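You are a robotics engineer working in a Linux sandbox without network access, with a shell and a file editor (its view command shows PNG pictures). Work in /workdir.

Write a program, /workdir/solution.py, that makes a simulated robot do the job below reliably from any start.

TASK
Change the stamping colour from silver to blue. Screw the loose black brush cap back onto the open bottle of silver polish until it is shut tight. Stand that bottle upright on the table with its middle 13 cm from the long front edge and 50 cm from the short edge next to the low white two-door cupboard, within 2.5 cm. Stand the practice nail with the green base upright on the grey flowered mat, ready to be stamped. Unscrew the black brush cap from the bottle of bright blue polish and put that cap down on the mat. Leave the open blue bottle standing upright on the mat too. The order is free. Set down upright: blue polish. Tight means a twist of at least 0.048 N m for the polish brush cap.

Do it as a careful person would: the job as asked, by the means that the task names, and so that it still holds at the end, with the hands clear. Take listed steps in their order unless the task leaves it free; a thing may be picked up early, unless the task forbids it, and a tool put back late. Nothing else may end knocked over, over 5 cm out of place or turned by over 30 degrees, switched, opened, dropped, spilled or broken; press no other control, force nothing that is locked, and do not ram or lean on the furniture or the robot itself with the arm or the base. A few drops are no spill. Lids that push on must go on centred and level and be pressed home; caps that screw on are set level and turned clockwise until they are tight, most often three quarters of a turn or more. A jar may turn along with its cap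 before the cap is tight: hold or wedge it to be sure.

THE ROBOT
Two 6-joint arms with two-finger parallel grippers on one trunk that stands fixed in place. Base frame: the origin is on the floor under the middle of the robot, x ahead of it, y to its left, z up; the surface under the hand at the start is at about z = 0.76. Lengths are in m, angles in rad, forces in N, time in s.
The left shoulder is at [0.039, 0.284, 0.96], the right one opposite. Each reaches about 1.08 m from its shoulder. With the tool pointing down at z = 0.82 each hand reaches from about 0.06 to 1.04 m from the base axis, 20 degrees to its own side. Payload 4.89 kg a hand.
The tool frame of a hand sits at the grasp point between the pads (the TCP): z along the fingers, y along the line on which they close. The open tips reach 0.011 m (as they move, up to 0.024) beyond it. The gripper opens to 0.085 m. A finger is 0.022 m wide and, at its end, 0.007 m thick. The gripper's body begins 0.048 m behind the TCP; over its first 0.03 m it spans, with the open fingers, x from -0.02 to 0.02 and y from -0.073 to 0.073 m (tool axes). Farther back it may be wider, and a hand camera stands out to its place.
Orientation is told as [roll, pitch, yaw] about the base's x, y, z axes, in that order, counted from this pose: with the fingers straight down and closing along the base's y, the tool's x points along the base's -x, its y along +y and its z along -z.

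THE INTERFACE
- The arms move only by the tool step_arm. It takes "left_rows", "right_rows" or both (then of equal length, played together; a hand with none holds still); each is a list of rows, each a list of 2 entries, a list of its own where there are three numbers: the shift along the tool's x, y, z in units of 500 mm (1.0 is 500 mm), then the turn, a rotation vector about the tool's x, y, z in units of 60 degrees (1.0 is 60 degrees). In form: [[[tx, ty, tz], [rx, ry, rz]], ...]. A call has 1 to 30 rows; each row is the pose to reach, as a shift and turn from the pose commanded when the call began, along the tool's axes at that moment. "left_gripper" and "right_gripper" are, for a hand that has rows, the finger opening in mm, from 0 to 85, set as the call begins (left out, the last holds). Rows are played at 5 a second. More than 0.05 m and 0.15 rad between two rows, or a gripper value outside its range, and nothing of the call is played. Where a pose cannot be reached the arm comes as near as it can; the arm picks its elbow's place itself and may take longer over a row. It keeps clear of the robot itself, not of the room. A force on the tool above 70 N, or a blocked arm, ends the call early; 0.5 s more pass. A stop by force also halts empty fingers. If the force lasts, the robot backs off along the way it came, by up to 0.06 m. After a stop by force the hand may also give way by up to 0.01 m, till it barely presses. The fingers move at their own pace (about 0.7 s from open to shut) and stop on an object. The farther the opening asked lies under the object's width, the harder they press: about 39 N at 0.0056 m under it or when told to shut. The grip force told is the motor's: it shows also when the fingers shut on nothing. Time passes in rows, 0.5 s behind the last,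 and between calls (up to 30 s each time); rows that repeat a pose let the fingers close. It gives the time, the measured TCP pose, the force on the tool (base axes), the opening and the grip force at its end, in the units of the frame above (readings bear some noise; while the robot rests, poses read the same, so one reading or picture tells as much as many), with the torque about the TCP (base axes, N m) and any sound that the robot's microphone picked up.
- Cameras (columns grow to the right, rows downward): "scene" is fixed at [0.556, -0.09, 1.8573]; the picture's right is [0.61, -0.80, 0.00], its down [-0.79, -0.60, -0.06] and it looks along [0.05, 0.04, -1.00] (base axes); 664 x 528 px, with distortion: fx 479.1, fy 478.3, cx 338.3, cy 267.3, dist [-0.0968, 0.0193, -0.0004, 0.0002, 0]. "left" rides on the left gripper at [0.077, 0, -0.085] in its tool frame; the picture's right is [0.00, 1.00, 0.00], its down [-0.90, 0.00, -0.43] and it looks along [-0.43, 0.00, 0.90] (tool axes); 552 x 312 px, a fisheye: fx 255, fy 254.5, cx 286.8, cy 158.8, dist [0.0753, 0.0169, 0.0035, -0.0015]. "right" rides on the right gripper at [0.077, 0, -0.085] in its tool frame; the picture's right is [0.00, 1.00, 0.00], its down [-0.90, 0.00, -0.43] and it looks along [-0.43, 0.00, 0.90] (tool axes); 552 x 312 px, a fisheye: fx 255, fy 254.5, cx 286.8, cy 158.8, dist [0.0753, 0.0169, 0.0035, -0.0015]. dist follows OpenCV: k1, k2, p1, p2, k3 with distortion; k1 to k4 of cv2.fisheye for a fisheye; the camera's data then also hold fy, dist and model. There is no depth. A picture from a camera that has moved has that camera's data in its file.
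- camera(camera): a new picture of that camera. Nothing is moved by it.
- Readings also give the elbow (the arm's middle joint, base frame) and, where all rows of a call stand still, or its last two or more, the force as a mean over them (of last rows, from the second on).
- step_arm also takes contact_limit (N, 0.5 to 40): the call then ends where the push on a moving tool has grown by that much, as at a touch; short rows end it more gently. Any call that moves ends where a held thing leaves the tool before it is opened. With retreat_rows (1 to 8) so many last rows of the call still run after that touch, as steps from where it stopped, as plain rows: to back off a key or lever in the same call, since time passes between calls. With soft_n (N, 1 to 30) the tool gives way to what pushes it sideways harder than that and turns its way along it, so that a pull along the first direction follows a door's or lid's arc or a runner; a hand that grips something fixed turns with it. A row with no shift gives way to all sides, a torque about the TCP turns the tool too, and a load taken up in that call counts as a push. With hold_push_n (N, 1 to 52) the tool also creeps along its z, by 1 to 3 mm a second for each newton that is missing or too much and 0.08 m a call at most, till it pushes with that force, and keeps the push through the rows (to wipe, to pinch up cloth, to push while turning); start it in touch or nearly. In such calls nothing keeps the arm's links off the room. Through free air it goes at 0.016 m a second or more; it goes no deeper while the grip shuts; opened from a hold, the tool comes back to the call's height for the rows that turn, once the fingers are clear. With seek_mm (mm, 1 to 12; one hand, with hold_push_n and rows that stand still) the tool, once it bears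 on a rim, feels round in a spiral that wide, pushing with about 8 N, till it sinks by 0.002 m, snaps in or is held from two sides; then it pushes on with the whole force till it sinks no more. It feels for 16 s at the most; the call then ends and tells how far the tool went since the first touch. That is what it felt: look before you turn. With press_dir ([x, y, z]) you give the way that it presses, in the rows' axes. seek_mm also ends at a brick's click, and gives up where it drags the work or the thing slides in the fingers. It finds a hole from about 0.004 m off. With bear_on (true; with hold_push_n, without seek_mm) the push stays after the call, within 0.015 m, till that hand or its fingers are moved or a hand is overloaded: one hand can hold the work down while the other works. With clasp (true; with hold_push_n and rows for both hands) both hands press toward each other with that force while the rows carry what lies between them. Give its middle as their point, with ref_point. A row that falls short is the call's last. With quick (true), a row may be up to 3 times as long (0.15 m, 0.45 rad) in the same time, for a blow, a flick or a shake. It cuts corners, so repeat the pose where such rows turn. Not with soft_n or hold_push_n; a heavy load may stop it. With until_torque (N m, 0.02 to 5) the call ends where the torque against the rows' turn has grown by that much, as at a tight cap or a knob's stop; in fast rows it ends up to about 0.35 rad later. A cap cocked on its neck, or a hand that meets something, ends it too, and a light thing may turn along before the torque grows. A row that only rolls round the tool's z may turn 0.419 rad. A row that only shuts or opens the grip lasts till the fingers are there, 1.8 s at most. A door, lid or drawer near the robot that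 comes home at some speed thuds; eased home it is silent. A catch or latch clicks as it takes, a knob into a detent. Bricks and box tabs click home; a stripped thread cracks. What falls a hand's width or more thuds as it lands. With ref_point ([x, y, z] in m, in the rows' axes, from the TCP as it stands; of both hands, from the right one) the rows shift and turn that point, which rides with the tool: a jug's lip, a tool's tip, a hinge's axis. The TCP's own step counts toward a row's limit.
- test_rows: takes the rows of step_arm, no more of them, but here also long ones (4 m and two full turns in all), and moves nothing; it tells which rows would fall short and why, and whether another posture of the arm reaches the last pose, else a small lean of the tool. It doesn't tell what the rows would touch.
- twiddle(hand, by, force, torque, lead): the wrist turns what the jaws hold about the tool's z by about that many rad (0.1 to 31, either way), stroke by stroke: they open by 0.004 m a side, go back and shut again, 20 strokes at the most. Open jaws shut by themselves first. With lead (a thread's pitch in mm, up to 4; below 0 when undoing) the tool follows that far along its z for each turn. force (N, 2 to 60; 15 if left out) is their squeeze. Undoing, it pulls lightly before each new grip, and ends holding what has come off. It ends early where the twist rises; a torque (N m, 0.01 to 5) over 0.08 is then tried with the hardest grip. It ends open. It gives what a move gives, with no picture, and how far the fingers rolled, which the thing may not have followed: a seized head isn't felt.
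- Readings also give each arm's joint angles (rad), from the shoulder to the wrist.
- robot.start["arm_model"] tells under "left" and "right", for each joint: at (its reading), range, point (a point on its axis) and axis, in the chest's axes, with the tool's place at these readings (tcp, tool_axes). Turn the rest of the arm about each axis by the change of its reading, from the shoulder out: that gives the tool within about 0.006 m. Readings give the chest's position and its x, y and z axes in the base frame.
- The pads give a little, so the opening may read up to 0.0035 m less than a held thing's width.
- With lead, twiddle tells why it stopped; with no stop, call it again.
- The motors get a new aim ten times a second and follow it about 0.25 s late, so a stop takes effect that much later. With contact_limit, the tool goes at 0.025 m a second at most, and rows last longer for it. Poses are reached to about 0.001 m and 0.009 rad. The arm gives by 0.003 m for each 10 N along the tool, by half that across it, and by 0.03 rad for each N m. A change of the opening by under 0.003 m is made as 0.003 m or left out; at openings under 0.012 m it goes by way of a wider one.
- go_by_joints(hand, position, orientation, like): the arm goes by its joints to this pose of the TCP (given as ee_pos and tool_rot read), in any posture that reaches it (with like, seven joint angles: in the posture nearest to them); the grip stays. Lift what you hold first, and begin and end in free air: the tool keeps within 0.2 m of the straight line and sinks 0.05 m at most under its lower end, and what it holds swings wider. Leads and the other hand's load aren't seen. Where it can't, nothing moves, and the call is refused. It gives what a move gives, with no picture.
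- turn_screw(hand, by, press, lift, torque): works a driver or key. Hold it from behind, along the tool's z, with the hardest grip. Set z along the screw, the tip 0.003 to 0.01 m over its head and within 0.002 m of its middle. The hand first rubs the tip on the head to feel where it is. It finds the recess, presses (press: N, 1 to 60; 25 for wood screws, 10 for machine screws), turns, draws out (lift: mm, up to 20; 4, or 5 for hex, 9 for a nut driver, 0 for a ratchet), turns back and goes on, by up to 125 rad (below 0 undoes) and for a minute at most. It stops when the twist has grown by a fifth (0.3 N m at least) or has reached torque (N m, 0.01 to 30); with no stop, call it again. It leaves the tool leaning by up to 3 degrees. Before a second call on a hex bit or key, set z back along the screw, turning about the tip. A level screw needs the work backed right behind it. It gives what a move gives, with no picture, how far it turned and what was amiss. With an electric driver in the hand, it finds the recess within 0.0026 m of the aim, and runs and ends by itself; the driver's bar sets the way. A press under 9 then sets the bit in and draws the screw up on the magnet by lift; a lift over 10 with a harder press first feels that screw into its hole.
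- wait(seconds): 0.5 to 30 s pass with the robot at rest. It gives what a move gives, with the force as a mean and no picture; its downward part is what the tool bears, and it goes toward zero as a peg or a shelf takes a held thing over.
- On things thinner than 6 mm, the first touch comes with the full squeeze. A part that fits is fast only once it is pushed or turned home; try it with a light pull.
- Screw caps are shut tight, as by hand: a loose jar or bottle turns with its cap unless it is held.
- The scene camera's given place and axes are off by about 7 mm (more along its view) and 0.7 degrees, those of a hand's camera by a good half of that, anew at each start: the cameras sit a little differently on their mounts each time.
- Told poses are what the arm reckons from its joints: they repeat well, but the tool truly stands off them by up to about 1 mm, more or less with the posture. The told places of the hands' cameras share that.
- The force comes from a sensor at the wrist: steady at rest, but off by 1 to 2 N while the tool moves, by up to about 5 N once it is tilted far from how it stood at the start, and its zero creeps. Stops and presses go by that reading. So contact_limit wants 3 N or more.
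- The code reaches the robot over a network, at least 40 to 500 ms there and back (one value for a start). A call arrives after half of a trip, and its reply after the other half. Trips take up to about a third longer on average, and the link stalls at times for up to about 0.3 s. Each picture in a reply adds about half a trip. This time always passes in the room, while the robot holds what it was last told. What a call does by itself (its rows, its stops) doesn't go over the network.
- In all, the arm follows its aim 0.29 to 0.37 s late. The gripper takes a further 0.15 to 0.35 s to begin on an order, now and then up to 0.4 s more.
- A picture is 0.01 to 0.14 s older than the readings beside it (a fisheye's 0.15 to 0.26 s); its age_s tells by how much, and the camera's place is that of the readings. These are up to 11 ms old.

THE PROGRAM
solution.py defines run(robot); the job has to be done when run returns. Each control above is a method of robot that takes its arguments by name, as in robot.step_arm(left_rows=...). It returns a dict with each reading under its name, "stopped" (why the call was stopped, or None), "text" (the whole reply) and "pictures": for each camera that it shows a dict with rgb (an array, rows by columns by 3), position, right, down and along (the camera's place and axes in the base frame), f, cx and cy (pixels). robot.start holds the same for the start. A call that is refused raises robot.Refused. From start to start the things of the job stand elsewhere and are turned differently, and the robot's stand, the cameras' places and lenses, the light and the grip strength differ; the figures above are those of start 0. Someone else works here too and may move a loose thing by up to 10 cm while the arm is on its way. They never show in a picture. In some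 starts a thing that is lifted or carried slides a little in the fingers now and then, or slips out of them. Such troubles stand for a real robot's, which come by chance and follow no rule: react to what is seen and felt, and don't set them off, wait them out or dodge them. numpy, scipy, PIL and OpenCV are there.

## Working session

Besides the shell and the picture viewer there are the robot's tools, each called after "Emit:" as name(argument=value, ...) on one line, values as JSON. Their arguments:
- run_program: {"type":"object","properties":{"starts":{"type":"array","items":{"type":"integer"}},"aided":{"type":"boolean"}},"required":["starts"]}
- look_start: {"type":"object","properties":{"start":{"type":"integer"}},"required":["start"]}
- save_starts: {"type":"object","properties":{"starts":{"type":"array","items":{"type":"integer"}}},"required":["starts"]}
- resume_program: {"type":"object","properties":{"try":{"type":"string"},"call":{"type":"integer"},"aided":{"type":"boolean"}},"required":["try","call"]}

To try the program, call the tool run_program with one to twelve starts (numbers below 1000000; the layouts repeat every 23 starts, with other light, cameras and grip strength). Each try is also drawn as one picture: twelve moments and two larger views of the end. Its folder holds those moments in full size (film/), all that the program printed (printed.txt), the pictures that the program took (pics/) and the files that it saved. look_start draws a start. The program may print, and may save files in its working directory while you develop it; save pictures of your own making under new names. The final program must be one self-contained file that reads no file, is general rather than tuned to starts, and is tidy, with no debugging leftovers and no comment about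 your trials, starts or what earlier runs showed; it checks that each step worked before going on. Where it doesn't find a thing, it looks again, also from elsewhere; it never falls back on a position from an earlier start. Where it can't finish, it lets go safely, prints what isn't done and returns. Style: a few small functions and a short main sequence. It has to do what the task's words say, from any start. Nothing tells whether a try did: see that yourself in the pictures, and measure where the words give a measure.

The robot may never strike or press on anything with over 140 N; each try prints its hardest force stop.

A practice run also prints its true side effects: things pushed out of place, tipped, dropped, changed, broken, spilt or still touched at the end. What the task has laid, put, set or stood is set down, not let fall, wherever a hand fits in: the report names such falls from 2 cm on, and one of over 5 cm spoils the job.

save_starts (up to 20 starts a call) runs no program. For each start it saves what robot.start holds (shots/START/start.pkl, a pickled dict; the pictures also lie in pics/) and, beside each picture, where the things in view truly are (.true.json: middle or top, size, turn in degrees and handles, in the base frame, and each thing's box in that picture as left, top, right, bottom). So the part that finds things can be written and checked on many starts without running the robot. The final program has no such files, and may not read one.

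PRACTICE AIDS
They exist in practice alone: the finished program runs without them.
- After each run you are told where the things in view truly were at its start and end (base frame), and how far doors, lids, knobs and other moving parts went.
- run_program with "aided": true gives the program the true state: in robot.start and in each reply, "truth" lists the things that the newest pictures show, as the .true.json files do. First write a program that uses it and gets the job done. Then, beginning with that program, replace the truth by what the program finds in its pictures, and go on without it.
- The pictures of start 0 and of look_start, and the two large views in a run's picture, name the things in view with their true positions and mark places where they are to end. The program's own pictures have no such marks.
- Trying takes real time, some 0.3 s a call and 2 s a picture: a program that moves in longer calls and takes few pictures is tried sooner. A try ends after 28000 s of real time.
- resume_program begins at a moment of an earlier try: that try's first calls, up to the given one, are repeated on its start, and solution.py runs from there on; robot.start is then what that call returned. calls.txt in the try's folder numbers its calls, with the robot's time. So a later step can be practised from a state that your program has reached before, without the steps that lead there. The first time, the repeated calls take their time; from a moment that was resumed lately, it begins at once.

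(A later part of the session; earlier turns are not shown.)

View /workdir/view/a.png

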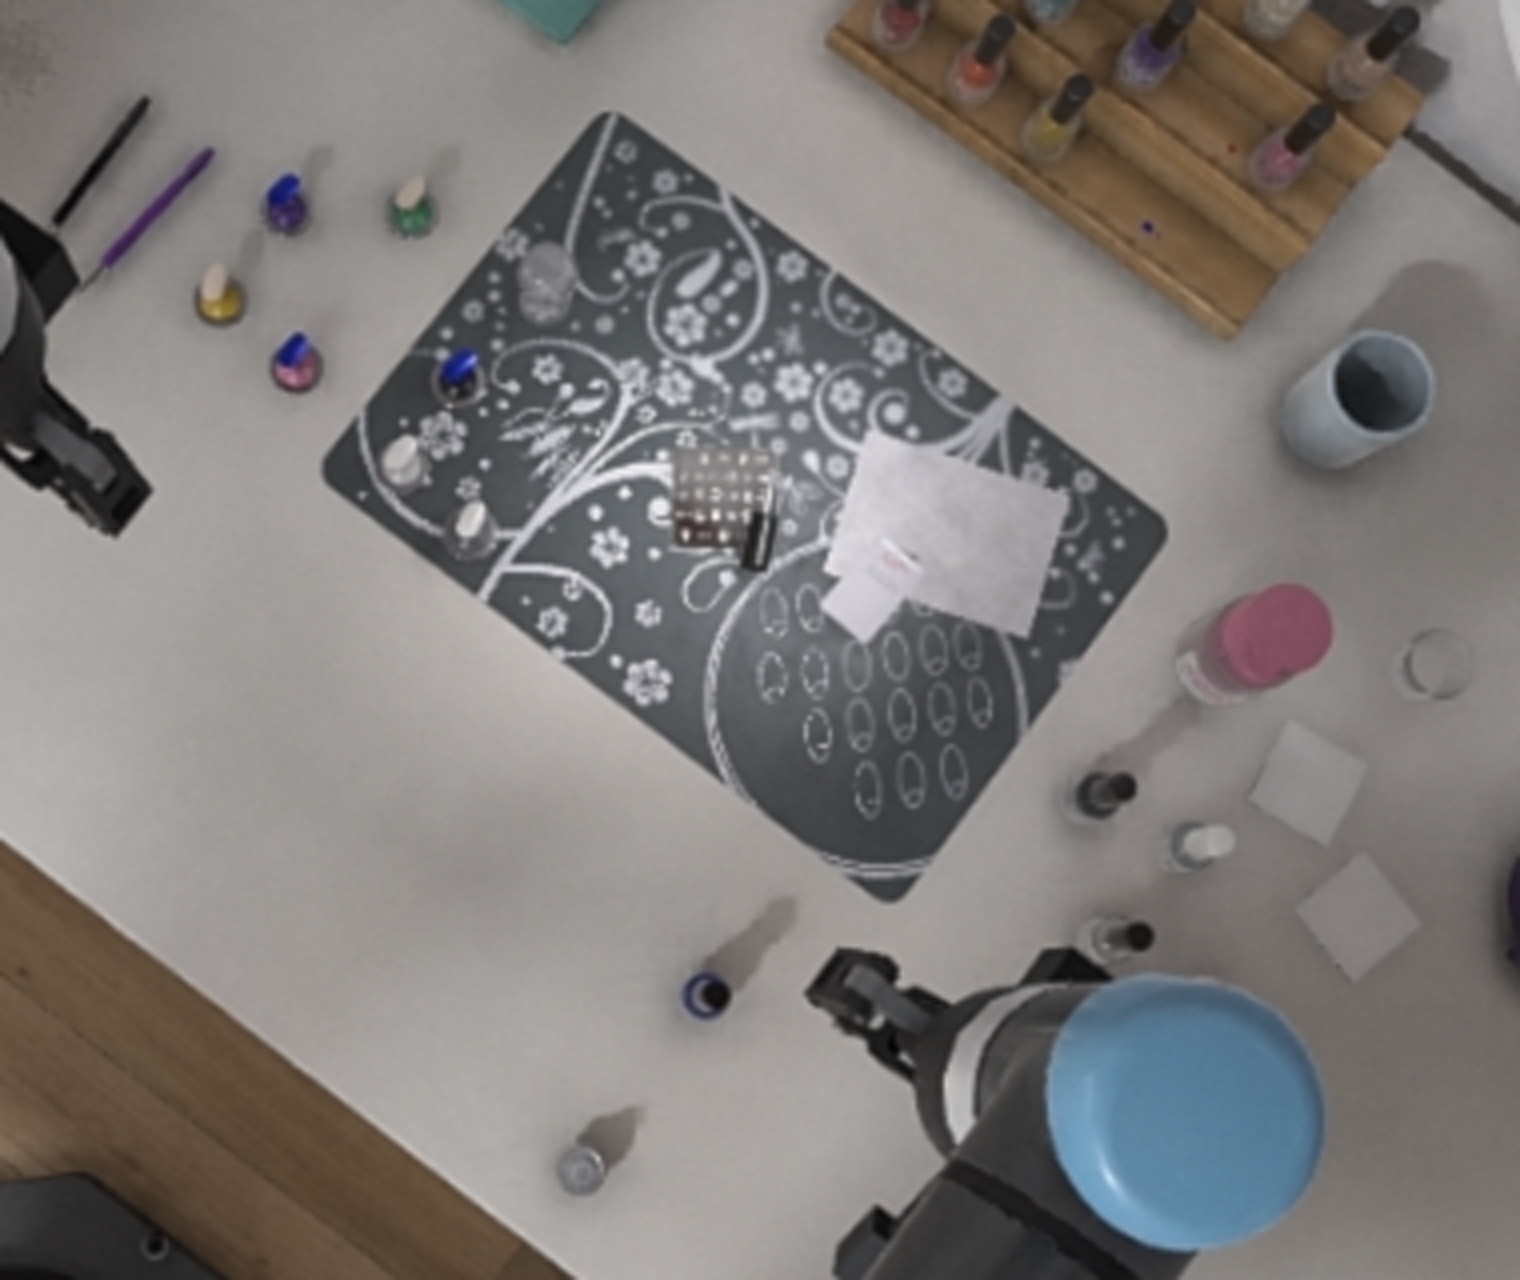

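View /workdir/view/b.png

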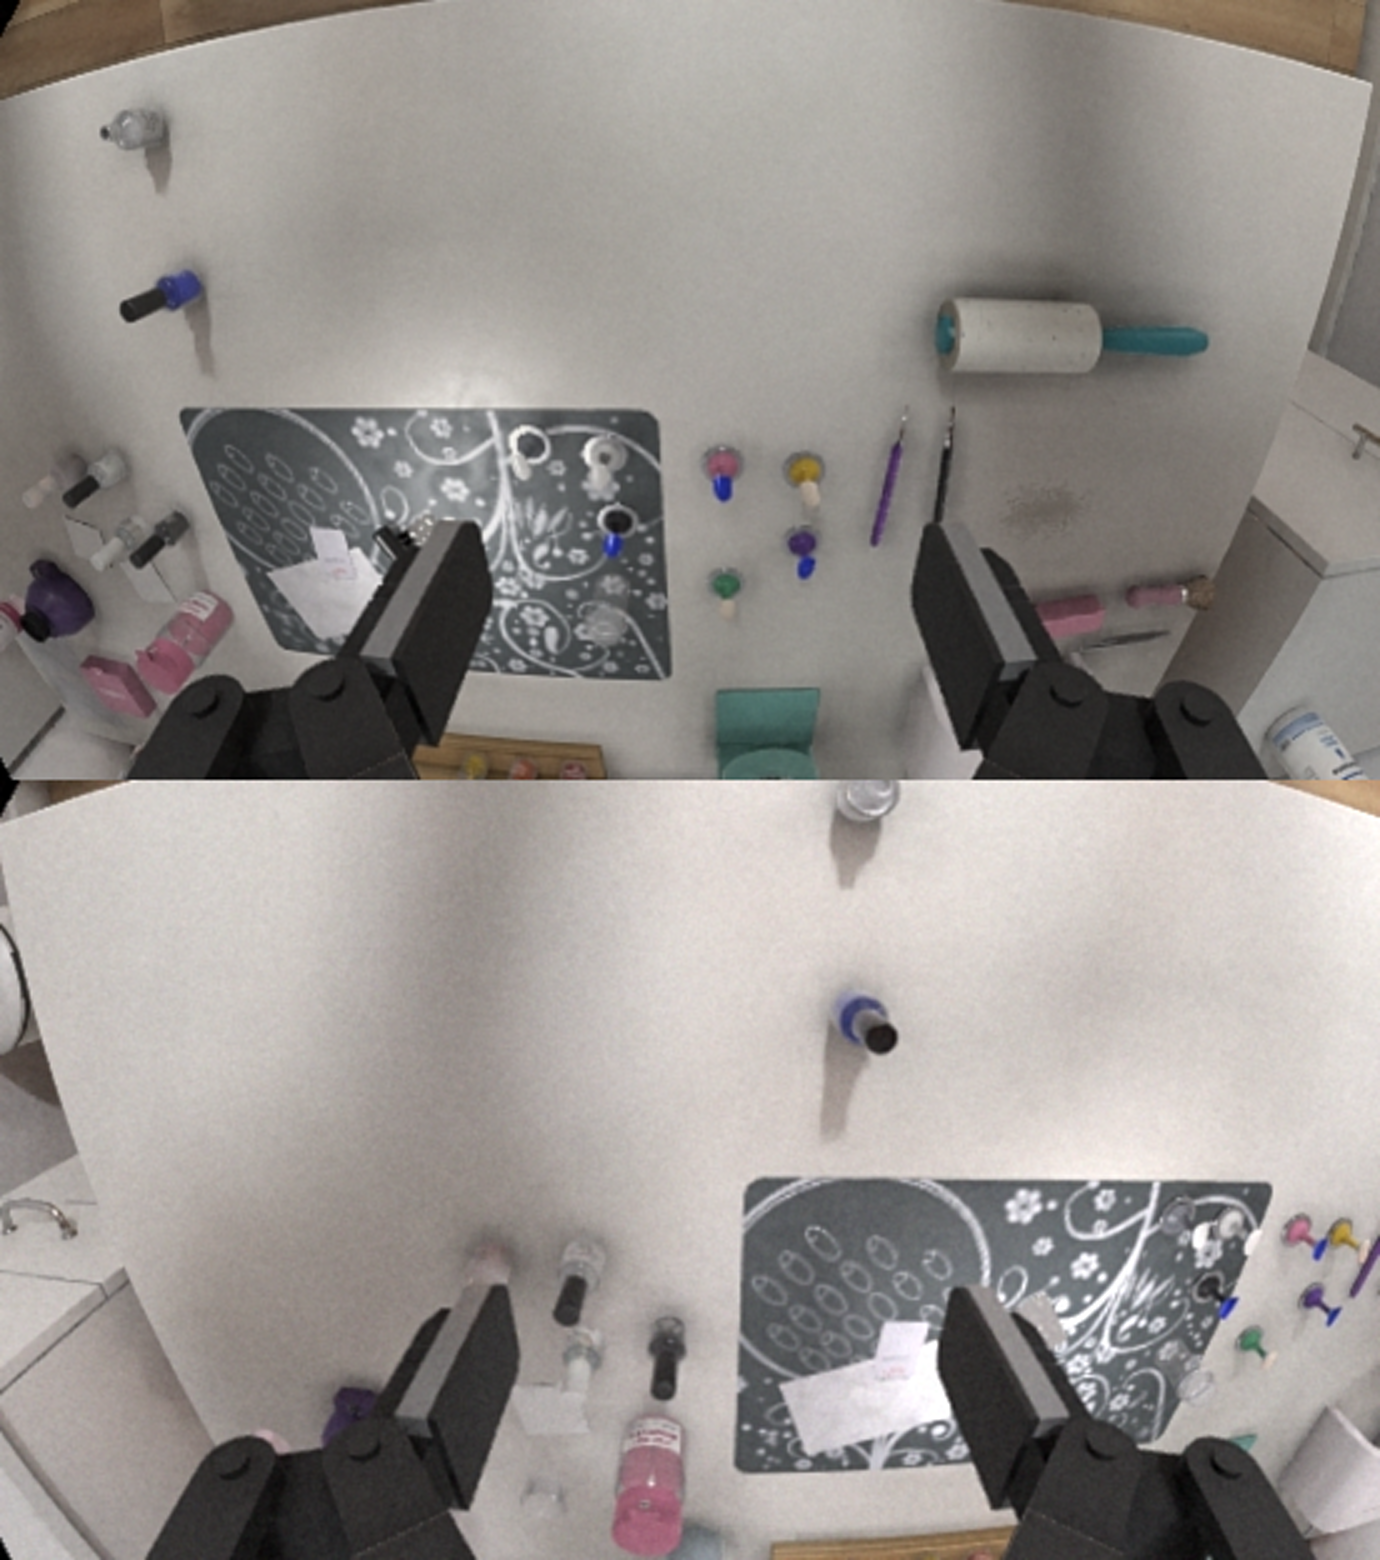

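```bash
cd /workdir; python3 -c "
import json,pickle
for s in range(23):
    d=pickle.load(open(f'shots/{s}/start.pkl','rb'))
    T={}
    caps=[]
    for c in ['scene','left','right']:
        for t in json.load(open(f'shots/{s}/pics/000_{c}.true.json'))['things']:
            if t['name']=='polish brush cap':
                k=(tuple(t['centre']),t['tilt'],t['yaw'])
                if k not in caps: caps.append(k)
            else: T[t['name']]=t
    print('==',s,'L',d['left_ee_pos'],d['left_tool_rot'],'R',d['right_ee_pos'],d['right_tool_rot'],'cam',d['pictures']['scene']['position'],d['pictures']['scene']['rgb'].shape,d['pictures']['left']['rgb'].shape, d['chest position'])
    for n,t in T.items():
        if any(k in n for k in ['silver','blue','green','mat','strip']): print('    ',n,t.get('centre',t.get('top')),t['size'],t['yaw'],t.get('tilt'))
    print('    caps',[c for c in caps if c[1]>5], len(caps), sorted(set(T)-{'silver stamping polish','table front strip','practice nail on the green stand','flowered work mat','blue stamping polish','white stamping polish','black stamping polish','gel polish bottle','practice nail on the pink stand','practice nail on the white stand','practice nail on the yellow stand'}))
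"
```

```text
== 0 L [0.6369, 0.1968, 1.0736] [0.0, 0.0, 0.0] R [0.6618, -0.2762, 1.0341] [0.0, 0.0, 0.0] cam [ 0.556  -0.09    1.8573] (528, 664, 3) (312, 552, 3) [0.0, 0.0001, 0.9599]
     silver stamping polish [0.531, -0.203, 0.783] [0.028, 0.028, 0.047] -151.0 0
     table front strip [0.605, -0.05, 0.76] [1.2, 0.24] -90.0 None
     practice nail on the green stand [0.915, 0.208, 0.777] [0.032, 0.032, 0.033] -90.0 0
     flowered work mat [0.898, -0.05, 0.761] [0.42, 0.285, 0.001] -90.0 0
     blue stamping polish [0.65, -0.2, 0.783] [0.028, 0.028, 0.047] -90.0 0
    caps [] 5 []
== 1 L [0.5441, 0.1348, 1.028] [0.0, 0.0, 0.0] R [0.6577, -0.2628, 1.0691] [0.0, 0.0, 0.0] cam [ 1.0413 -0.0173  1.793 ] (528, 664, 3) (312, 552, 3) [0.0001, -0.0, 0.96]
     silver stamping polish [0.725, -0.004, 0.783] [0.028, 0.028, 0.047] -108.0 0
     table front strip [0.655, -0.1, 0.76] [1.2, 0.24] -90.0 None
     practice nail on the green stand [0.977, 0.16, 0.777] [0.032, 0.032, 0.033] 42.0 0
     flowered work mat [0.948, -0.1, 0.761] [0.42, 0.285, 0.001] -90.0 0
     blue stamping polish [0.7, -0.25, 0.783] [0.028, 0.028, 0.047] -90.0 0
    caps [] 5 ['practice nail on the grey stand', 'sticky roll']
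== 2 L [0.6578, 0.2689, 1.0691] [0.0, 0.002, 0.0] R [0.6566, -0.3974, 1.0938] [-0.002, -0.002, 0.0] cam [ 1.0561 -0.0737  1.7887] (528, 664, 3) (312, 552, 3) [0.0, -0.0001, 0.96]
     silver stamping polish [0.671, 0.042, 0.783] [0.028, 0.028, 0.047] -18.0 0
     table front strip [0.655, -0.1, 0.76] [1.2, 0.24] -90.0 None
     practice nail on the green stand [0.965, 0.158, 0.777] [0.032, 0.032, 0.033] -90.0 0
     flowered work mat [0.948, -0.1, 0.761] [0.42, 0.285, 0.001] -90.0 0
     blue stamping polish [0.7, -0.25, 0.783] [0.028, 0.028, 0.047] -90.0 0
    caps [] 4 ['clean-up brush', 'dotting tool', 'lint roller', 'sticky roll']
== 3 L [0.5555, 0.2951, 1.0606] [0.0, -0.002, 0.0] R [0.5305, -0.1814, 1.0721] [0.0, 0.0, 0.0] cam [0.9907 0.0766 1.8046] (528, 664, 3) (312, 552, 3) [0.0, -0.0, 0.96]
     silver stamping polish [0.572, 0.232, 0.783] [0.028, 0.028, 0.047] -7.0 0
     table front strip [0.605, 0.0, 0.76] [1.2, 0.24] -90.0 None
     practice nail on the green stand [0.913, 0.247, 0.777] [0.032, 0.032, 0.033] 20.0 0
     flowered work mat [0.898, 0.0, 0.761] [0.42, 0.285, 0.001] -90.0 0
     blue stamping polish [0.65, -0.15, 0.783] [0.028, 0.028, 0.047] -90.0 0
    caps [] 2 ['clean-up brush', 'dotting tool', 'lint roller', 'practice nail on the black stand', 'practice nail on the grey stand', 'sticky roll']
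== 4 L [0.54, 0.15, 1.0664] [0.0, 0.0, 0.0] R [0.5922, -0.3117, 1.0599] [0.0, 0.0, 0.0] cam [ 0.9156 -0.0557  1.8214] (528, 664, 3) (312, 552, 3) [-0.0001, -0.0, 0.96]
     silver stamping polish [0.461, 0.043, 0.783] [0.028, 0.028, 0.047] 171.0 0
     table front strip [0.555, -0.1, 0.76] [1.2, 0.24] -90.0 None
     practice nail on the green stand [0.87, 0.148, 0.777] [0.032, 0.032, 0.033] 130.0 0
     flowered work mat [0.848, -0.1, 0.761] [0.42, 0.285, 0.001] -90.0 0
     blue stamping polish [0.6, -0.25, 0.783] [0.028, 0.028, 0.047] -90.0 0
    caps [] 5 ['sticky roll']
== 5 L [0.6612, 0.2607, 1.0474] [0.0, 0.0, 0.0] R [0.5332, -0.324, 1.0556] [0.0, 0.0, 0.0] cam [0.9057 0.1494 1.8288] (528, 664, 3) (312, 552, 3) [-0.0003, 0.0, 0.96]
     silver stamping polish [0.564, -0.139, 0.783] [0.028, 0.028, 0.047] 8.0 0
     table front strip [0.655, -0.05, 0.76] [1.2, 0.24] -90.0 None
     practice nail on the green stand [0.965, 0.198, 0.777] [0.032, 0.032, 0.033] -100.0 0
     flowered work mat [0.948, -0.05, 0.761] [0.42, 0.285, 0.001] -90.0 0
     blue stamping polish [0.7, -0.2, 0.783] [0.028, 0.028, 0.047] -90.0 0
    caps [] 1 ['clean-up brush', 'dotting tool', 'lint roller', 'practice nail on the black stand', 'practice nail on the grey stand', 'practice nail on the purple stand', 'sticky roll']
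== 6 L [0.5091, 0.2349, 1.0937] [0.0, 0.0, 0.0] R [0.6588, -0.2263, 1.0466] [0.0, 0.0, 0.0] cam [ 0.9152 -0.0513  1.8128] (528, 664, 3) (312, 552, 3) [0.0, -0.0001, 0.96]
     silver stamping polish [0.576, 0.198, 0.783] [0.028, 0.028, 0.047] -132.0 0
     table front strip [0.605, 0.0, 0.76] [1.2, 0.24] -90.0 None
     practice nail on the green stand [0.912, 0.247, 0.777] [0.032, 0.032, 0.033] 76.0 0
     flowered work mat [0.898, 0.0, 0.761] [0.42, 0.285, 0.001] -90.0 0
     blue stamping polish [0.65, -0.15, 0.783] [0.028, 0.028, 0.047] -90.0 0
    caps [] 5 ['dispenser lid', 'scraper card', 'top coat bottle']
== 7 L [0.5351, 0.1673, 1.0716] [0.0, 0.0, 0.0] R [0.5227, -0.3027, 1.0292] [0.002, 0.0, 0.0] cam [ 0.7703 -0.0763  1.8159] (528, 664, 3) (312, 552, 3) [0.0001, 0.0001, 0.9598]
     silver stamping polish [0.543, -0.195, 0.783] [0.028, 0.028, 0.047] -120.0 0
     table front strip [0.555, 0.0, 0.76] [1.2, 0.24] -90.0 None
     practice nail on the green stand [0.872, 0.277, 0.777] [0.032, 0.032, 0.033] 104.0 0
     flowered work mat [0.848, 0.0, 0.761] [0.42, 0.285, 0.001] -90.0 0
     blue stamping polish [0.6, -0.15, 0.783] [0.028, 0.028, 0.047] -90.0 0
    caps [] 5 ['practice nail on the grey stand']
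== 8 L [0.5337, 0.1724, 1.0803] [0.0, 0.002, -0.004] R [0.6373, -0.3016, 1.0991] [-0.002, 0.002, 0.0] cam [ 0.8291 -0.0457  1.8507] (528, 664, 3) (312, 552, 3) [0.0001, 0.0, 0.96]
     silver stamping polish [0.542, 0.045, 0.783] [0.028, 0.028, 0.047] -61.0 0
     table front strip [0.605, -0.1, 0.76] [1.2, 0.24] -90.0 None
     practice nail on the green stand [0.934, 0.152, 0.777] [0.032, 0.032, 0.033] 45.0 0
     flowered work mat [0.898, -0.1, 0.761] [0.42, 0.285, 0.001] -90.0 0
     blue stamping polish [0.65, -0.25, 0.783] [0.028, 0.028, 0.047] -90.0 0
    caps [] 5 ['lint roller', 'sticky roll']
== 9 L [0.6423, 0.272, 1.0585] [0.0, 0.0, -0.001] R [0.6595, -0.3494, 1.0983] [0.0, 0.0, 0.0] cam [0.9672 0.1395 1.7985] (528, 664, 3) (312, 552, 3) [-0.0, -0.0001, 0.9601]
     silver stamping polish [0.605, -0.048, 0.783] [0.028, 0.028, 0.047] -12.0 0
     table front strip [0.655, -0.05, 0.76] [1.2, 0.24] -90.0 None
     practice nail on the green stand [0.954, 0.197, 0.777] [0.032, 0.032, 0.033] 41.0 0
     flowered work mat [0.948, -0.05, 0.761] [0.42, 0.285, 0.001] -90.0 0
     blue stamping polish [0.7, -0.2, 0.783] [0.028, 0.028, 0.047] -90.0 0
    caps [] 3 ['clean-up brush', 'dotting tool', 'lint roller', 'sticky roll']
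== 10 L [0.5366, 0.1622, 1.0589] [0.0, 0.0, 0.0] R [0.5834, -0.2739, 1.0251] [0.0, 0.0, 0.0] cam [ 0.6272 -0.0052  1.8525] (528, 664, 3) (312, 552, 3) [0.0001, 0.0001, 0.9601]
     silver stamping polish [0.571, 0.1, 0.783] [0.028, 0.028, 0.047] -25.0 0
     table front strip [0.605, -0.1, 0.76] [1.2, 0.24] -90.0 None
     practice nail on the green stand [0.899, 0.159, 0.777] [0.032, 0.032, 0.033] -35.0 0
     flowered work mat [0.898, -0.1, 0.761] [0.42, 0.285, 0.001] -90.0 0
     blue stamping polish [0.65, -0.25, 0.783] [0.028, 0.028, 0.047] -90.0 0
    caps [] 5 ['sticky roll']
== 11 L [0.6038, 0.3048, 1.0574] [0.0, 0.0, 0.0] R [0.6359, -0.1934, 1.0761] [0.0, 0.002, 0.0] cam [0.593  0.147  1.8421] (528, 664, 3) (312, 552, 3) [-0.0001, -0.0001, 0.96]
     silver stamping polish [0.597, 0.197, 0.783] [0.028, 0.028, 0.047] 176.0 0
     table front strip [0.555, 0.0, 0.76] [1.2, 0.24] -90.0 None
     practice nail on the green stand [0.865, 0.258, 0.777] [0.032, 0.032, 0.033] -90.0 0
     flowered work mat [0.848, 0.0, 0.761] [0.42, 0.285, 0.001] -90.0 0
     blue stamping polish [0.6, -0.15, 0.783] [0.028, 0.028, 0.047] -90.0 0
    caps [] 4 ['dotting tool', 'lint roller', 'sticky roll']
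== 12 L [0.58, 0.1253, 1.111] [0.0, 0.0, 0.0] R [0.6724, -0.3791, 1.0249] [-0.002, 0.0, 0.0] cam [ 0.8204 -0.1521  1.8163] (528, 664, 3) (312, 552, 3) [-0.0001, -0.0001, 0.96]
     silver stamping polish [0.566, -0.219, 0.783] [0.028, 0.028, 0.047] 145.0 0
     table front strip [0.605, -0.05, 0.76] [1.2, 0.24] -90.0 None
     practice nail on the green stand [0.928, 0.204, 0.777] [0.032, 0.032, 0.033] 5.0 0
     flowered work mat [0.898, -0.05, 0.761] [0.42, 0.285, 0.001] -90.0 0
     blue stamping polish [0.65, -0.2, 0.783] [0.028, 0.028, 0.047] -90.0 0
    caps [] 5 ['cotton pad', 'dispenser lid', 'top coat bottle']
== 13 L [0.6177, 0.2042, 1.0282] [0.0, 0.0, 0.0] R [0.6862, -0.274, 1.0053] [0.0, 0.0, 0.0] cam [ 1.0276 -0.0586  1.8193] (528, 664, 3) (312, 552, 3) [0.0, 0.0, 0.9601]
     silver stamping polish [0.564, -0.182, 0.783] [0.028, 0.028, 0.047] 130.0 0
     table front strip [0.655, -0.05, 0.76] [1.2, 0.24] -90.0 None
     practice nail on the green stand [0.975, 0.226, 0.777] [0.032, 0.032, 0.033] 143.0 0
     flowered work mat [0.948, -0.05, 0.761] [0.42, 0.285, 0.001] -90.0 0
     blue stamping polish [0.7, -0.2, 0.783] [0.028, 0.028, 0.047] -90.0 0
    caps [] 5 ['sticky roll']
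== 14 L [0.6343, 0.2788, 1.0969] [0.0, 0.0, 0.0] R [0.5167, -0.2178, 1.071] [0.0, 0.0, -0.001] cam [0.8043 0.0736 1.8565] (528, 664, 3) (312, 552, 3) [0.0002, -0.0001, 0.9602]
     silver stamping polish [0.577, -0.112, 0.783] [0.028, 0.028, 0.047] -137.0 0
     table front strip [0.605, -0.05, 0.76] [1.2, 0.24] -90.0 None
     practice nail on the green stand [0.921, 0.19, 0.777] [0.032, 0.032, 0.033] -9.0 0
     flowered work mat [0.898, -0.05, 0.761] [0.42, 0.285, 0.001] -90.0 0
     blue stamping polish [0.65, -0.2, 0.783] [0.028, 0.028, 0.047] -90.0 0
    caps [] 1 ['clean-up brush', 'dotting tool', 'lint roller', 'practice nail on the black stand', 'practice nail on the grey stand', 'practice nail on the purple stand', 'sticky roll']
== 15 L [0.5773, 0.2776, 1.0693] [0.0, 0.0, 0.0] R [0.6834, -0.3276, 1.0479] [0.0, 0.0, 0.0] cam [ 0.4194 -0.0217  1.8052] (528, 664, 3) (312, 552, 3) [0.0001, -0.0, 0.9602]
     silver stamping polish [0.747, 0.137, 0.783] [0.028, 0.028, 0.047] -33.0 0
     table front strip [0.655, -0.1, 0.76] [1.2, 0.24] -90.0 None
     practice nail on the green stand [0.973, 0.147, 0.777] [0.032, 0.032, 0.033] -167.0 0
     flowered work mat [0.948, -0.1, 0.761] [0.42, 0.285, 0.001] -90.0 0
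     blue stamping polish [0.7, -0.25, 0.783] [0.028, 0.028, 0.047] -90.0 0
    caps [] 5 ['lint roller', 'sticky roll', 'top coat bottle']
== 16 L [0.6146, 0.2598, 1.0336] [0.0, 0.0, 0.0] R [0.5696, -0.2416, 1.0964] [0.0, 0.0, 0.0] cam [0.3678 0.0459 1.8314] (528, 664, 3) (312, 552, 3) [0.0, 0.0001, 0.9599]
     silver stamping polish [0.55, 0.075, 0.783] [0.028, 0.028, 0.047] 113.0 0
     table front strip [0.655, -0.05, 0.76] [1.2, 0.24] -90.0 None
     practice nail on the green stand [0.981, 0.206, 0.777] [0.032, 0.032, 0.033] -133.0 0
     flowered work mat [0.948, -0.05, 0.761] [0.42, 0.285, 0.001] -90.0 0
     blue stamping polish [0.7, -0.2, 0.783] [0.028, 0.028, 0.047] -90.0 0
    caps [] 1 ['clean-up brush', 'dotting tool', 'lint roller', 'practice nail on the black stand', 'practice nail on the grey stand', 'practice nail on the purple stand', 'sticky roll']
== 17 L [0.639, 0.2456, 1.0265] [0.0, -0.002, 0.0] R [0.513, -0.2259, 1.1037] [0.0, -0.002, 0.0] cam [ 0.5393 -0.0166  1.8806] (528, 664, 3) (312, 552, 3) [-0.0, 0.0002, 0.9601]
     silver stamping polish [0.564, 0.055, 0.783] [0.028, 0.028, 0.047] -171.0 0
     table front strip [0.655, -0.1, 0.76] [1.2, 0.24] -90.0 None
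     practice nail on the green stand [0.965, 0.158, 0.777] [0.032, 0.032, 0.033] -90.0 0
     flowered work mat [0.948, -0.1, 0.761] [0.42, 0.285, 0.001] -90.0 0
     blue stamping polish [0.7, -0.25, 0.783] [0.028, 0.028, 0.047] -90.0 0
    caps [] 1 ['clean-up brush', 'dotting tool', 'lint roller', 'practice nail on the black stand', 'practice nail on the grey stand', 'practice nail on the purple stand', 'sticky roll']
== 18 L [0.5444, 0.2485, 1.0344] [0.0, 0.0, 0.001] R [0.5573, -0.2846, 1.0854] [0.0, 0.0, 0.0] cam [0.8557 0.1573 1.8247] (528, 664, 3) (312, 552, 3) [0.0001, 0.0, 0.9601]
     silver stamping polish [0.461, 0.004, 0.783] [0.028, 0.028, 0.047] -79.0 0
     table front strip [0.555, -0.05, 0.76] [1.2, 0.24] -90.0 None
     practice nail on the green stand [0.865, 0.208, 0.777] [0.032, 0.032, 0.033] -90.0 0
     flowered work mat [0.848, -0.05, 0.761] [0.42, 0.285, 0.001] -90.0 0
     blue stamping polish [0.6, -0.2, 0.783] [0.028, 0.028, 0.047] -90.0 0
    caps [] 3 ['clean-up brush', 'dotting tool', 'lint roller', 'practice nail on the grey stand', 'sticky roll']
== 19 L [0.5215, 0.2057, 1.0356] [0.0, 0.0, 0.0] R [0.5176, -0.3383, 1.0425] [0.0, 0.0, 0.0] cam [ 0.9356 -0.2413  1.7918] (528, 664, 3) (312, 552, 3) [0.0, -0.0, 0.9598]
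     silver stamping polish [0.782, -0.199, 0.783] [0.028, 0.028, 0.047] -119.0 0
     table front strip [0.655, -0.05, 0.76] [1.2, 0.24] -90.0 None
     practice nail on the green stand [0.949, 0.192, 0.777] [0.032, 0.032, 0.033] -44.0 0
     flowered work mat [0.948, -0.05, 0.761] [0.42, 0.285, 0.001] -90.0 0
     blue stamping polish [0.7, -0.2, 0.783] [0.028, 0.028, 0.047] -90.0 0
    caps [] 3 ['lint roller', 'practice nail on the grey stand', 'sticky roll']
== 20 L [0.6169, 0.1691, 1.0612] [0.0, 0.0, 0.0] R [0.5236, -0.1995, 1.1113] [0.002, 0.0, 0.0] cam [ 0.8985 -0.0891  1.833 ] (528, 664, 3) (312, 552, 3) [0.0001, 0.0, 0.96]
     silver stamping polish [0.548, 0.112, 0.783] [0.028, 0.028, 0.047] 133.0 0
     table front strip [0.605, -0.1, 0.76] [1.2, 0.24] -90.0 None
     practice nail on the green stand [0.901, 0.149, 0.777] [0.032, 0.032, 0.033] 29.0 0
     flowered work mat [0.898, -0.1, 0.761] [0.42, 0.285, 0.001] -90.0 0
     blue stamping polish [0.65, -0.25, 0.783] [0.028, 0.028, 0.047] -90.0 0
    caps [] 1 ['clean-up brush', 'dotting tool', 'lint roller', 'practice nail on the black stand', 'practice nail on the grey stand', 'practice nail on the purple stand', 'sticky roll']
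== 21 L [0.6418, 0.2022, 1.057] [0.0, 0.0, 0.0] R [0.5875, -0.2672, 1.0899] [0.0, 0.0, 0.0] cam [ 0.5514 -0.1646  1.8795] (528, 664, 3) (312, 552, 3) [0.0, -0.0001, 0.9599]
     silver stamping polish [0.496, 0.077, 0.783] [0.028, 0.028, 0.047] -146.0 0
     table front strip [0.605, -0.1, 0.76] [1.2, 0.24] -90.0 None
     practice nail on the green stand [0.924, 0.177, 0.777] [0.032, 0.032, 0.033] 103.0 0
     flowered work mat [0.898, -0.1, 0.761] [0.42, 0.285, 0.001] -90.0 0
     blue stamping polish [0.65, -0.25, 0.783] [0.028, 0.028, 0.047] -90.0 0
    caps [] 1 ['clean-up brush', 'dotting tool', 'lint roller', 'practice nail on the black stand', 'practice nail on the grey stand', 'practice nail on the purple stand', 'sticky roll']
== 22 L [0.545, 0.2638, 1.0283] [0.0, 0.0, 0.0] R [0.683, -0.351, 1.0791] [-0.003, -0.002, 0.0] cam [ 0.2869 -0.042   1.7516] (528, 664, 3) (312, 552, 3) [0.0001, -0.0, 0.9601]
     silver stamping polish [0.599, 0.064, 0.783] [0.028, 0.028, 0.047] -154.0 0
     table front strip [0.555, -0.05, 0.76] [1.2, 0.24] -90.0 None
     practice nail on the green stand [0.868, 0.192, 0.777] [0.032, 0.032, 0.033] -41.0 0
     flowered work mat [0.848, -0.05, 0.761] [0.42, 0.285, 0.001] -90.0 0
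     blue stamping polish [0.6, -0.2, 0.783] [0.028, 0.028, 0.047] -90.0 0
    caps [] 5 ['lint roller', 'sticky roll']
```

```bash
cd /workdir; python3 -c "
import cv2,numpy as np
for k,rng in enumerate([range(0,6),range(6,12),range(12,18),range(17,23)]):
    ims=[]
    for s in rng:
        im=cv2.imread(f'shots/{s}/pics/000_scene.png'); im=cv2.resize(im,(664,528)); cv2.putText(im,str(s),(10,30),0,1,(0,0,255),2); ims.append(im)
    cv2.imwrite(f'view/m{k}.png',np.vstack([np.hstack(ims[:3]),np.hstack(ims[3:])]))
"
```

```text
(no output)
```

View /workdir/view/m0.png

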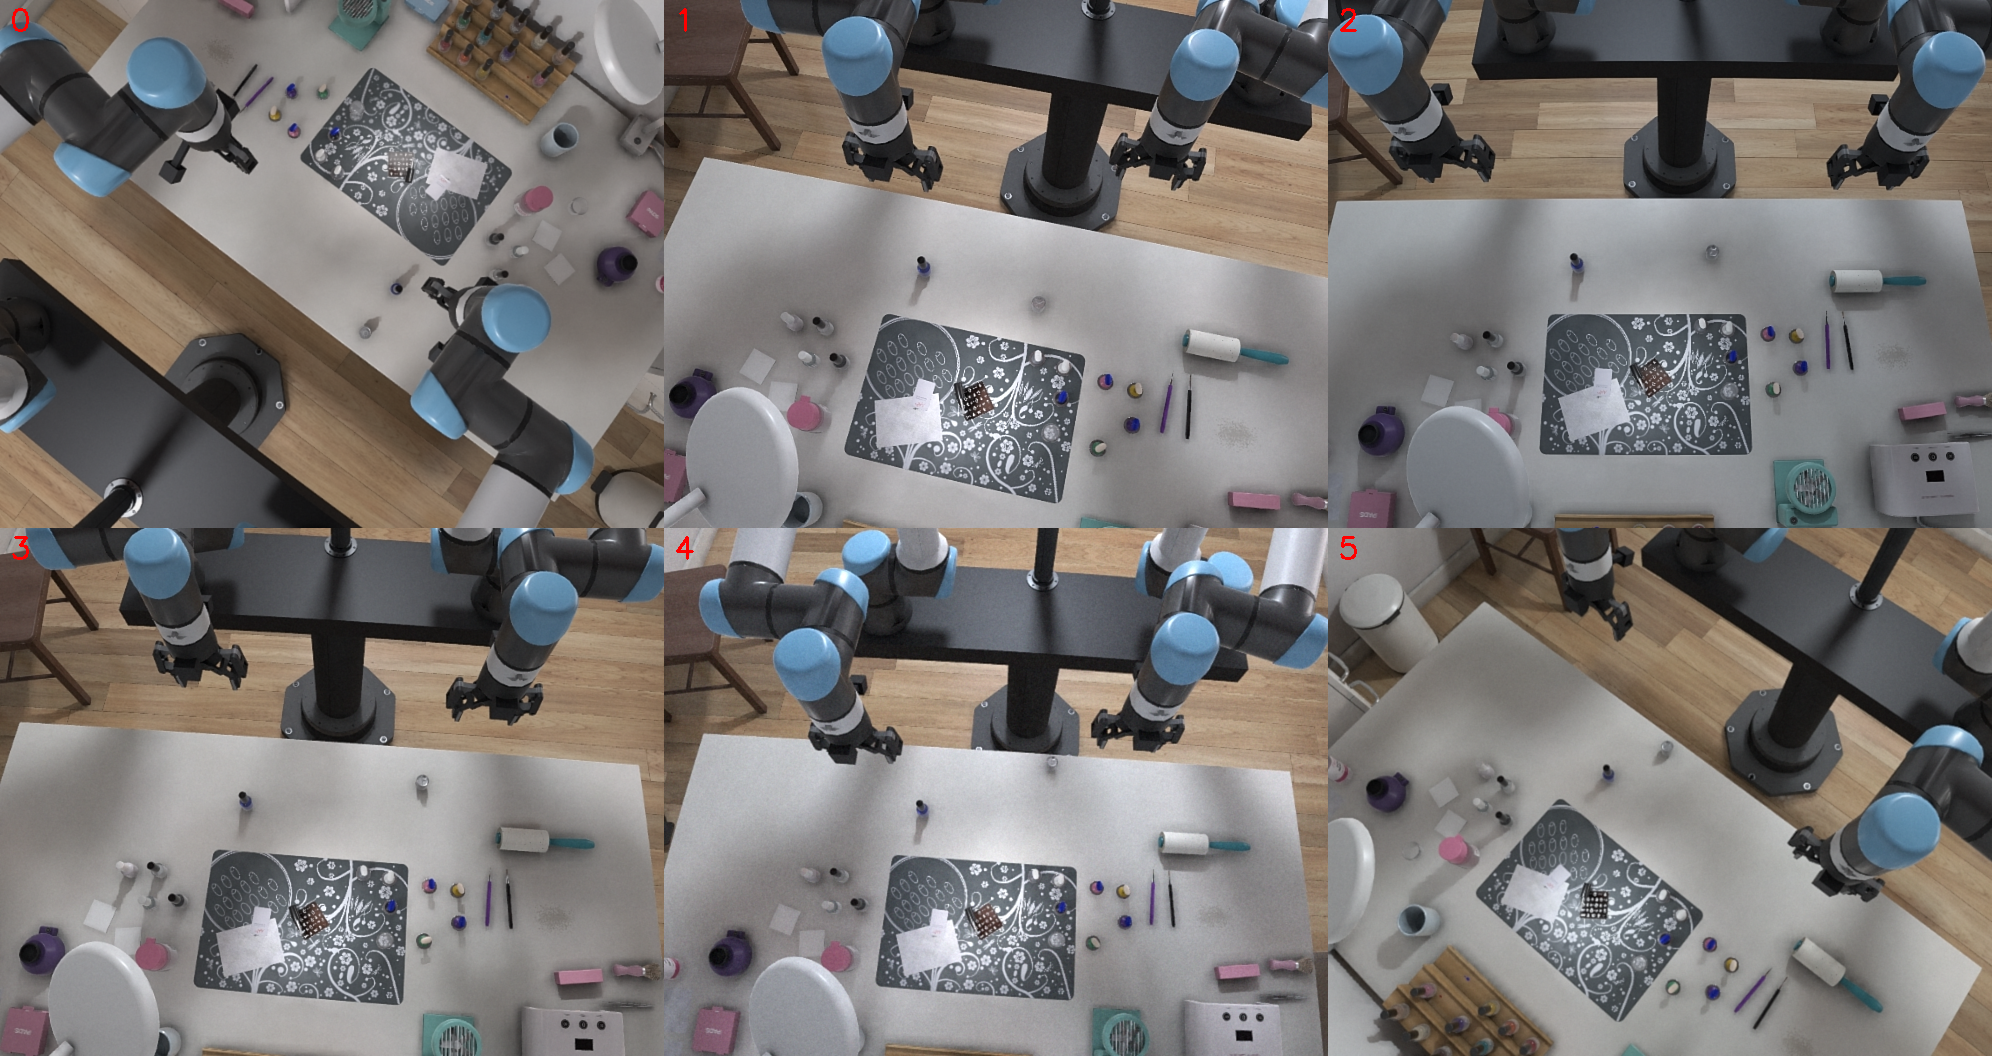

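```bash
cd /workdir; cat > common.py <<'EOF'
import numpy as np, cv2, json, pickle
def project(cam, P):
    P=np.asarray(P,float); d=P-np.asarray(cam['position'])
    x=d@np.asarray(cam['right']); y=d@np.asarray(cam['down']); z=d@np.asarray(cam['along'])
    k=np.asarray(cam['dist'])
    if cam['model']=='fisheye':
        r=np.hypot(x,y); th=np.arctan2(r,z); t2=th*th
        td=th*(1+t2*(k[0]+t2*(k[1]+t2*(k[2]+t2*k[3]))))
        s=td/np.maximum(r,1e-9); u=x*s; v=y*s
    else:
        a=x/z;b=y/z;r2=a*a+b*b; g=1+r2*(k[0]+r2*(k[1]+r2*k[4]))
        u=a*g+2*k[2]*a*b+k[3]*(r2+2*a*a); v=b*g+k[2]*(r2+2*b*b)+2*k[3]*a*b
    return np.stack([cam['cx']+cam['f']*u,cam['cy']+cam['fy']*v],-1)
def top(cam,x0,x1,y0,y1,z,res):
    xs=np.arange(x1,x0,-res); ys=np.arange(y1,y0,-res)
    X,Y=np.meshgrid(xs,ys,indexing='ij')
    uv=project(cam,np.stack([X,Y,np.full_like(X,z)],-1)).astype(np.float32)
    return cv2.remap(cam['rgb'],uv[...,0],uv[...,1],cv2.INTER_CUBIC)
def load(s):
    d=pickle.load(open(f'/workdir/shots/{s}/start.pkl','rb'))
    T={}
    for c in ['scene','left','right']:
        for t in json.load(open(f'/workdir/shots/{s}/pics/000_{c}.true.json'))['things']:
            T[t['name']]=t
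    return d,T
def loadpic(p):
    c=json.load(open(p[:-4]+'.json')); c['rgb']=cv2.imread(p)[...,::-1].copy()
    for k in ['position','right','down','along','dist']: c[k]=np.array(c[k])
    return c
def grid(ims,n):
    ims=list(ims)
    while len(ims)%n: ims.append(np.zeros_like(ims[0]))
    return np.vstack([np.hstack(ims[i:i+n]) for i in range(0,len(ims),n)])
def save(p,rgb): cv2.imwrite(p,np.ascontiguousarray(rgb[...,::-1]))
EOF
python3 -c "
from common import *
ims=[]
for s in range(23):
    d,T=load(s); m=T['flowered work mat']['centre']
    im=top(d['pictures']['scene'],m[0]-0.08,m[0]+0.08,m[1]-0.09,m[1]+0.07,0.765,0.0005)[:320,:320].copy()
    cv2.putText(im,str(s),(5,25),0,0.8,(255,0,0),2); ims.append(im)
save('view/a.png',grid(ims,6))
ims=[]
for s in range(6,23):
    d,T=load(s); m=T['flowered work mat']['centre']
    im=top(d['pictures']['scene'],m[0]-0.45,m[0]+0.2,m[1]-0.45,m[1]+0.65,0.76,0.0022)[:290,:495].copy()
    cv2.putText(im,str(s),(5,25),0,0.8,(255,0,0),2); ims.append(im)
save('view/b.png',grid(ims,4))
"
```

```text
(no output)
```

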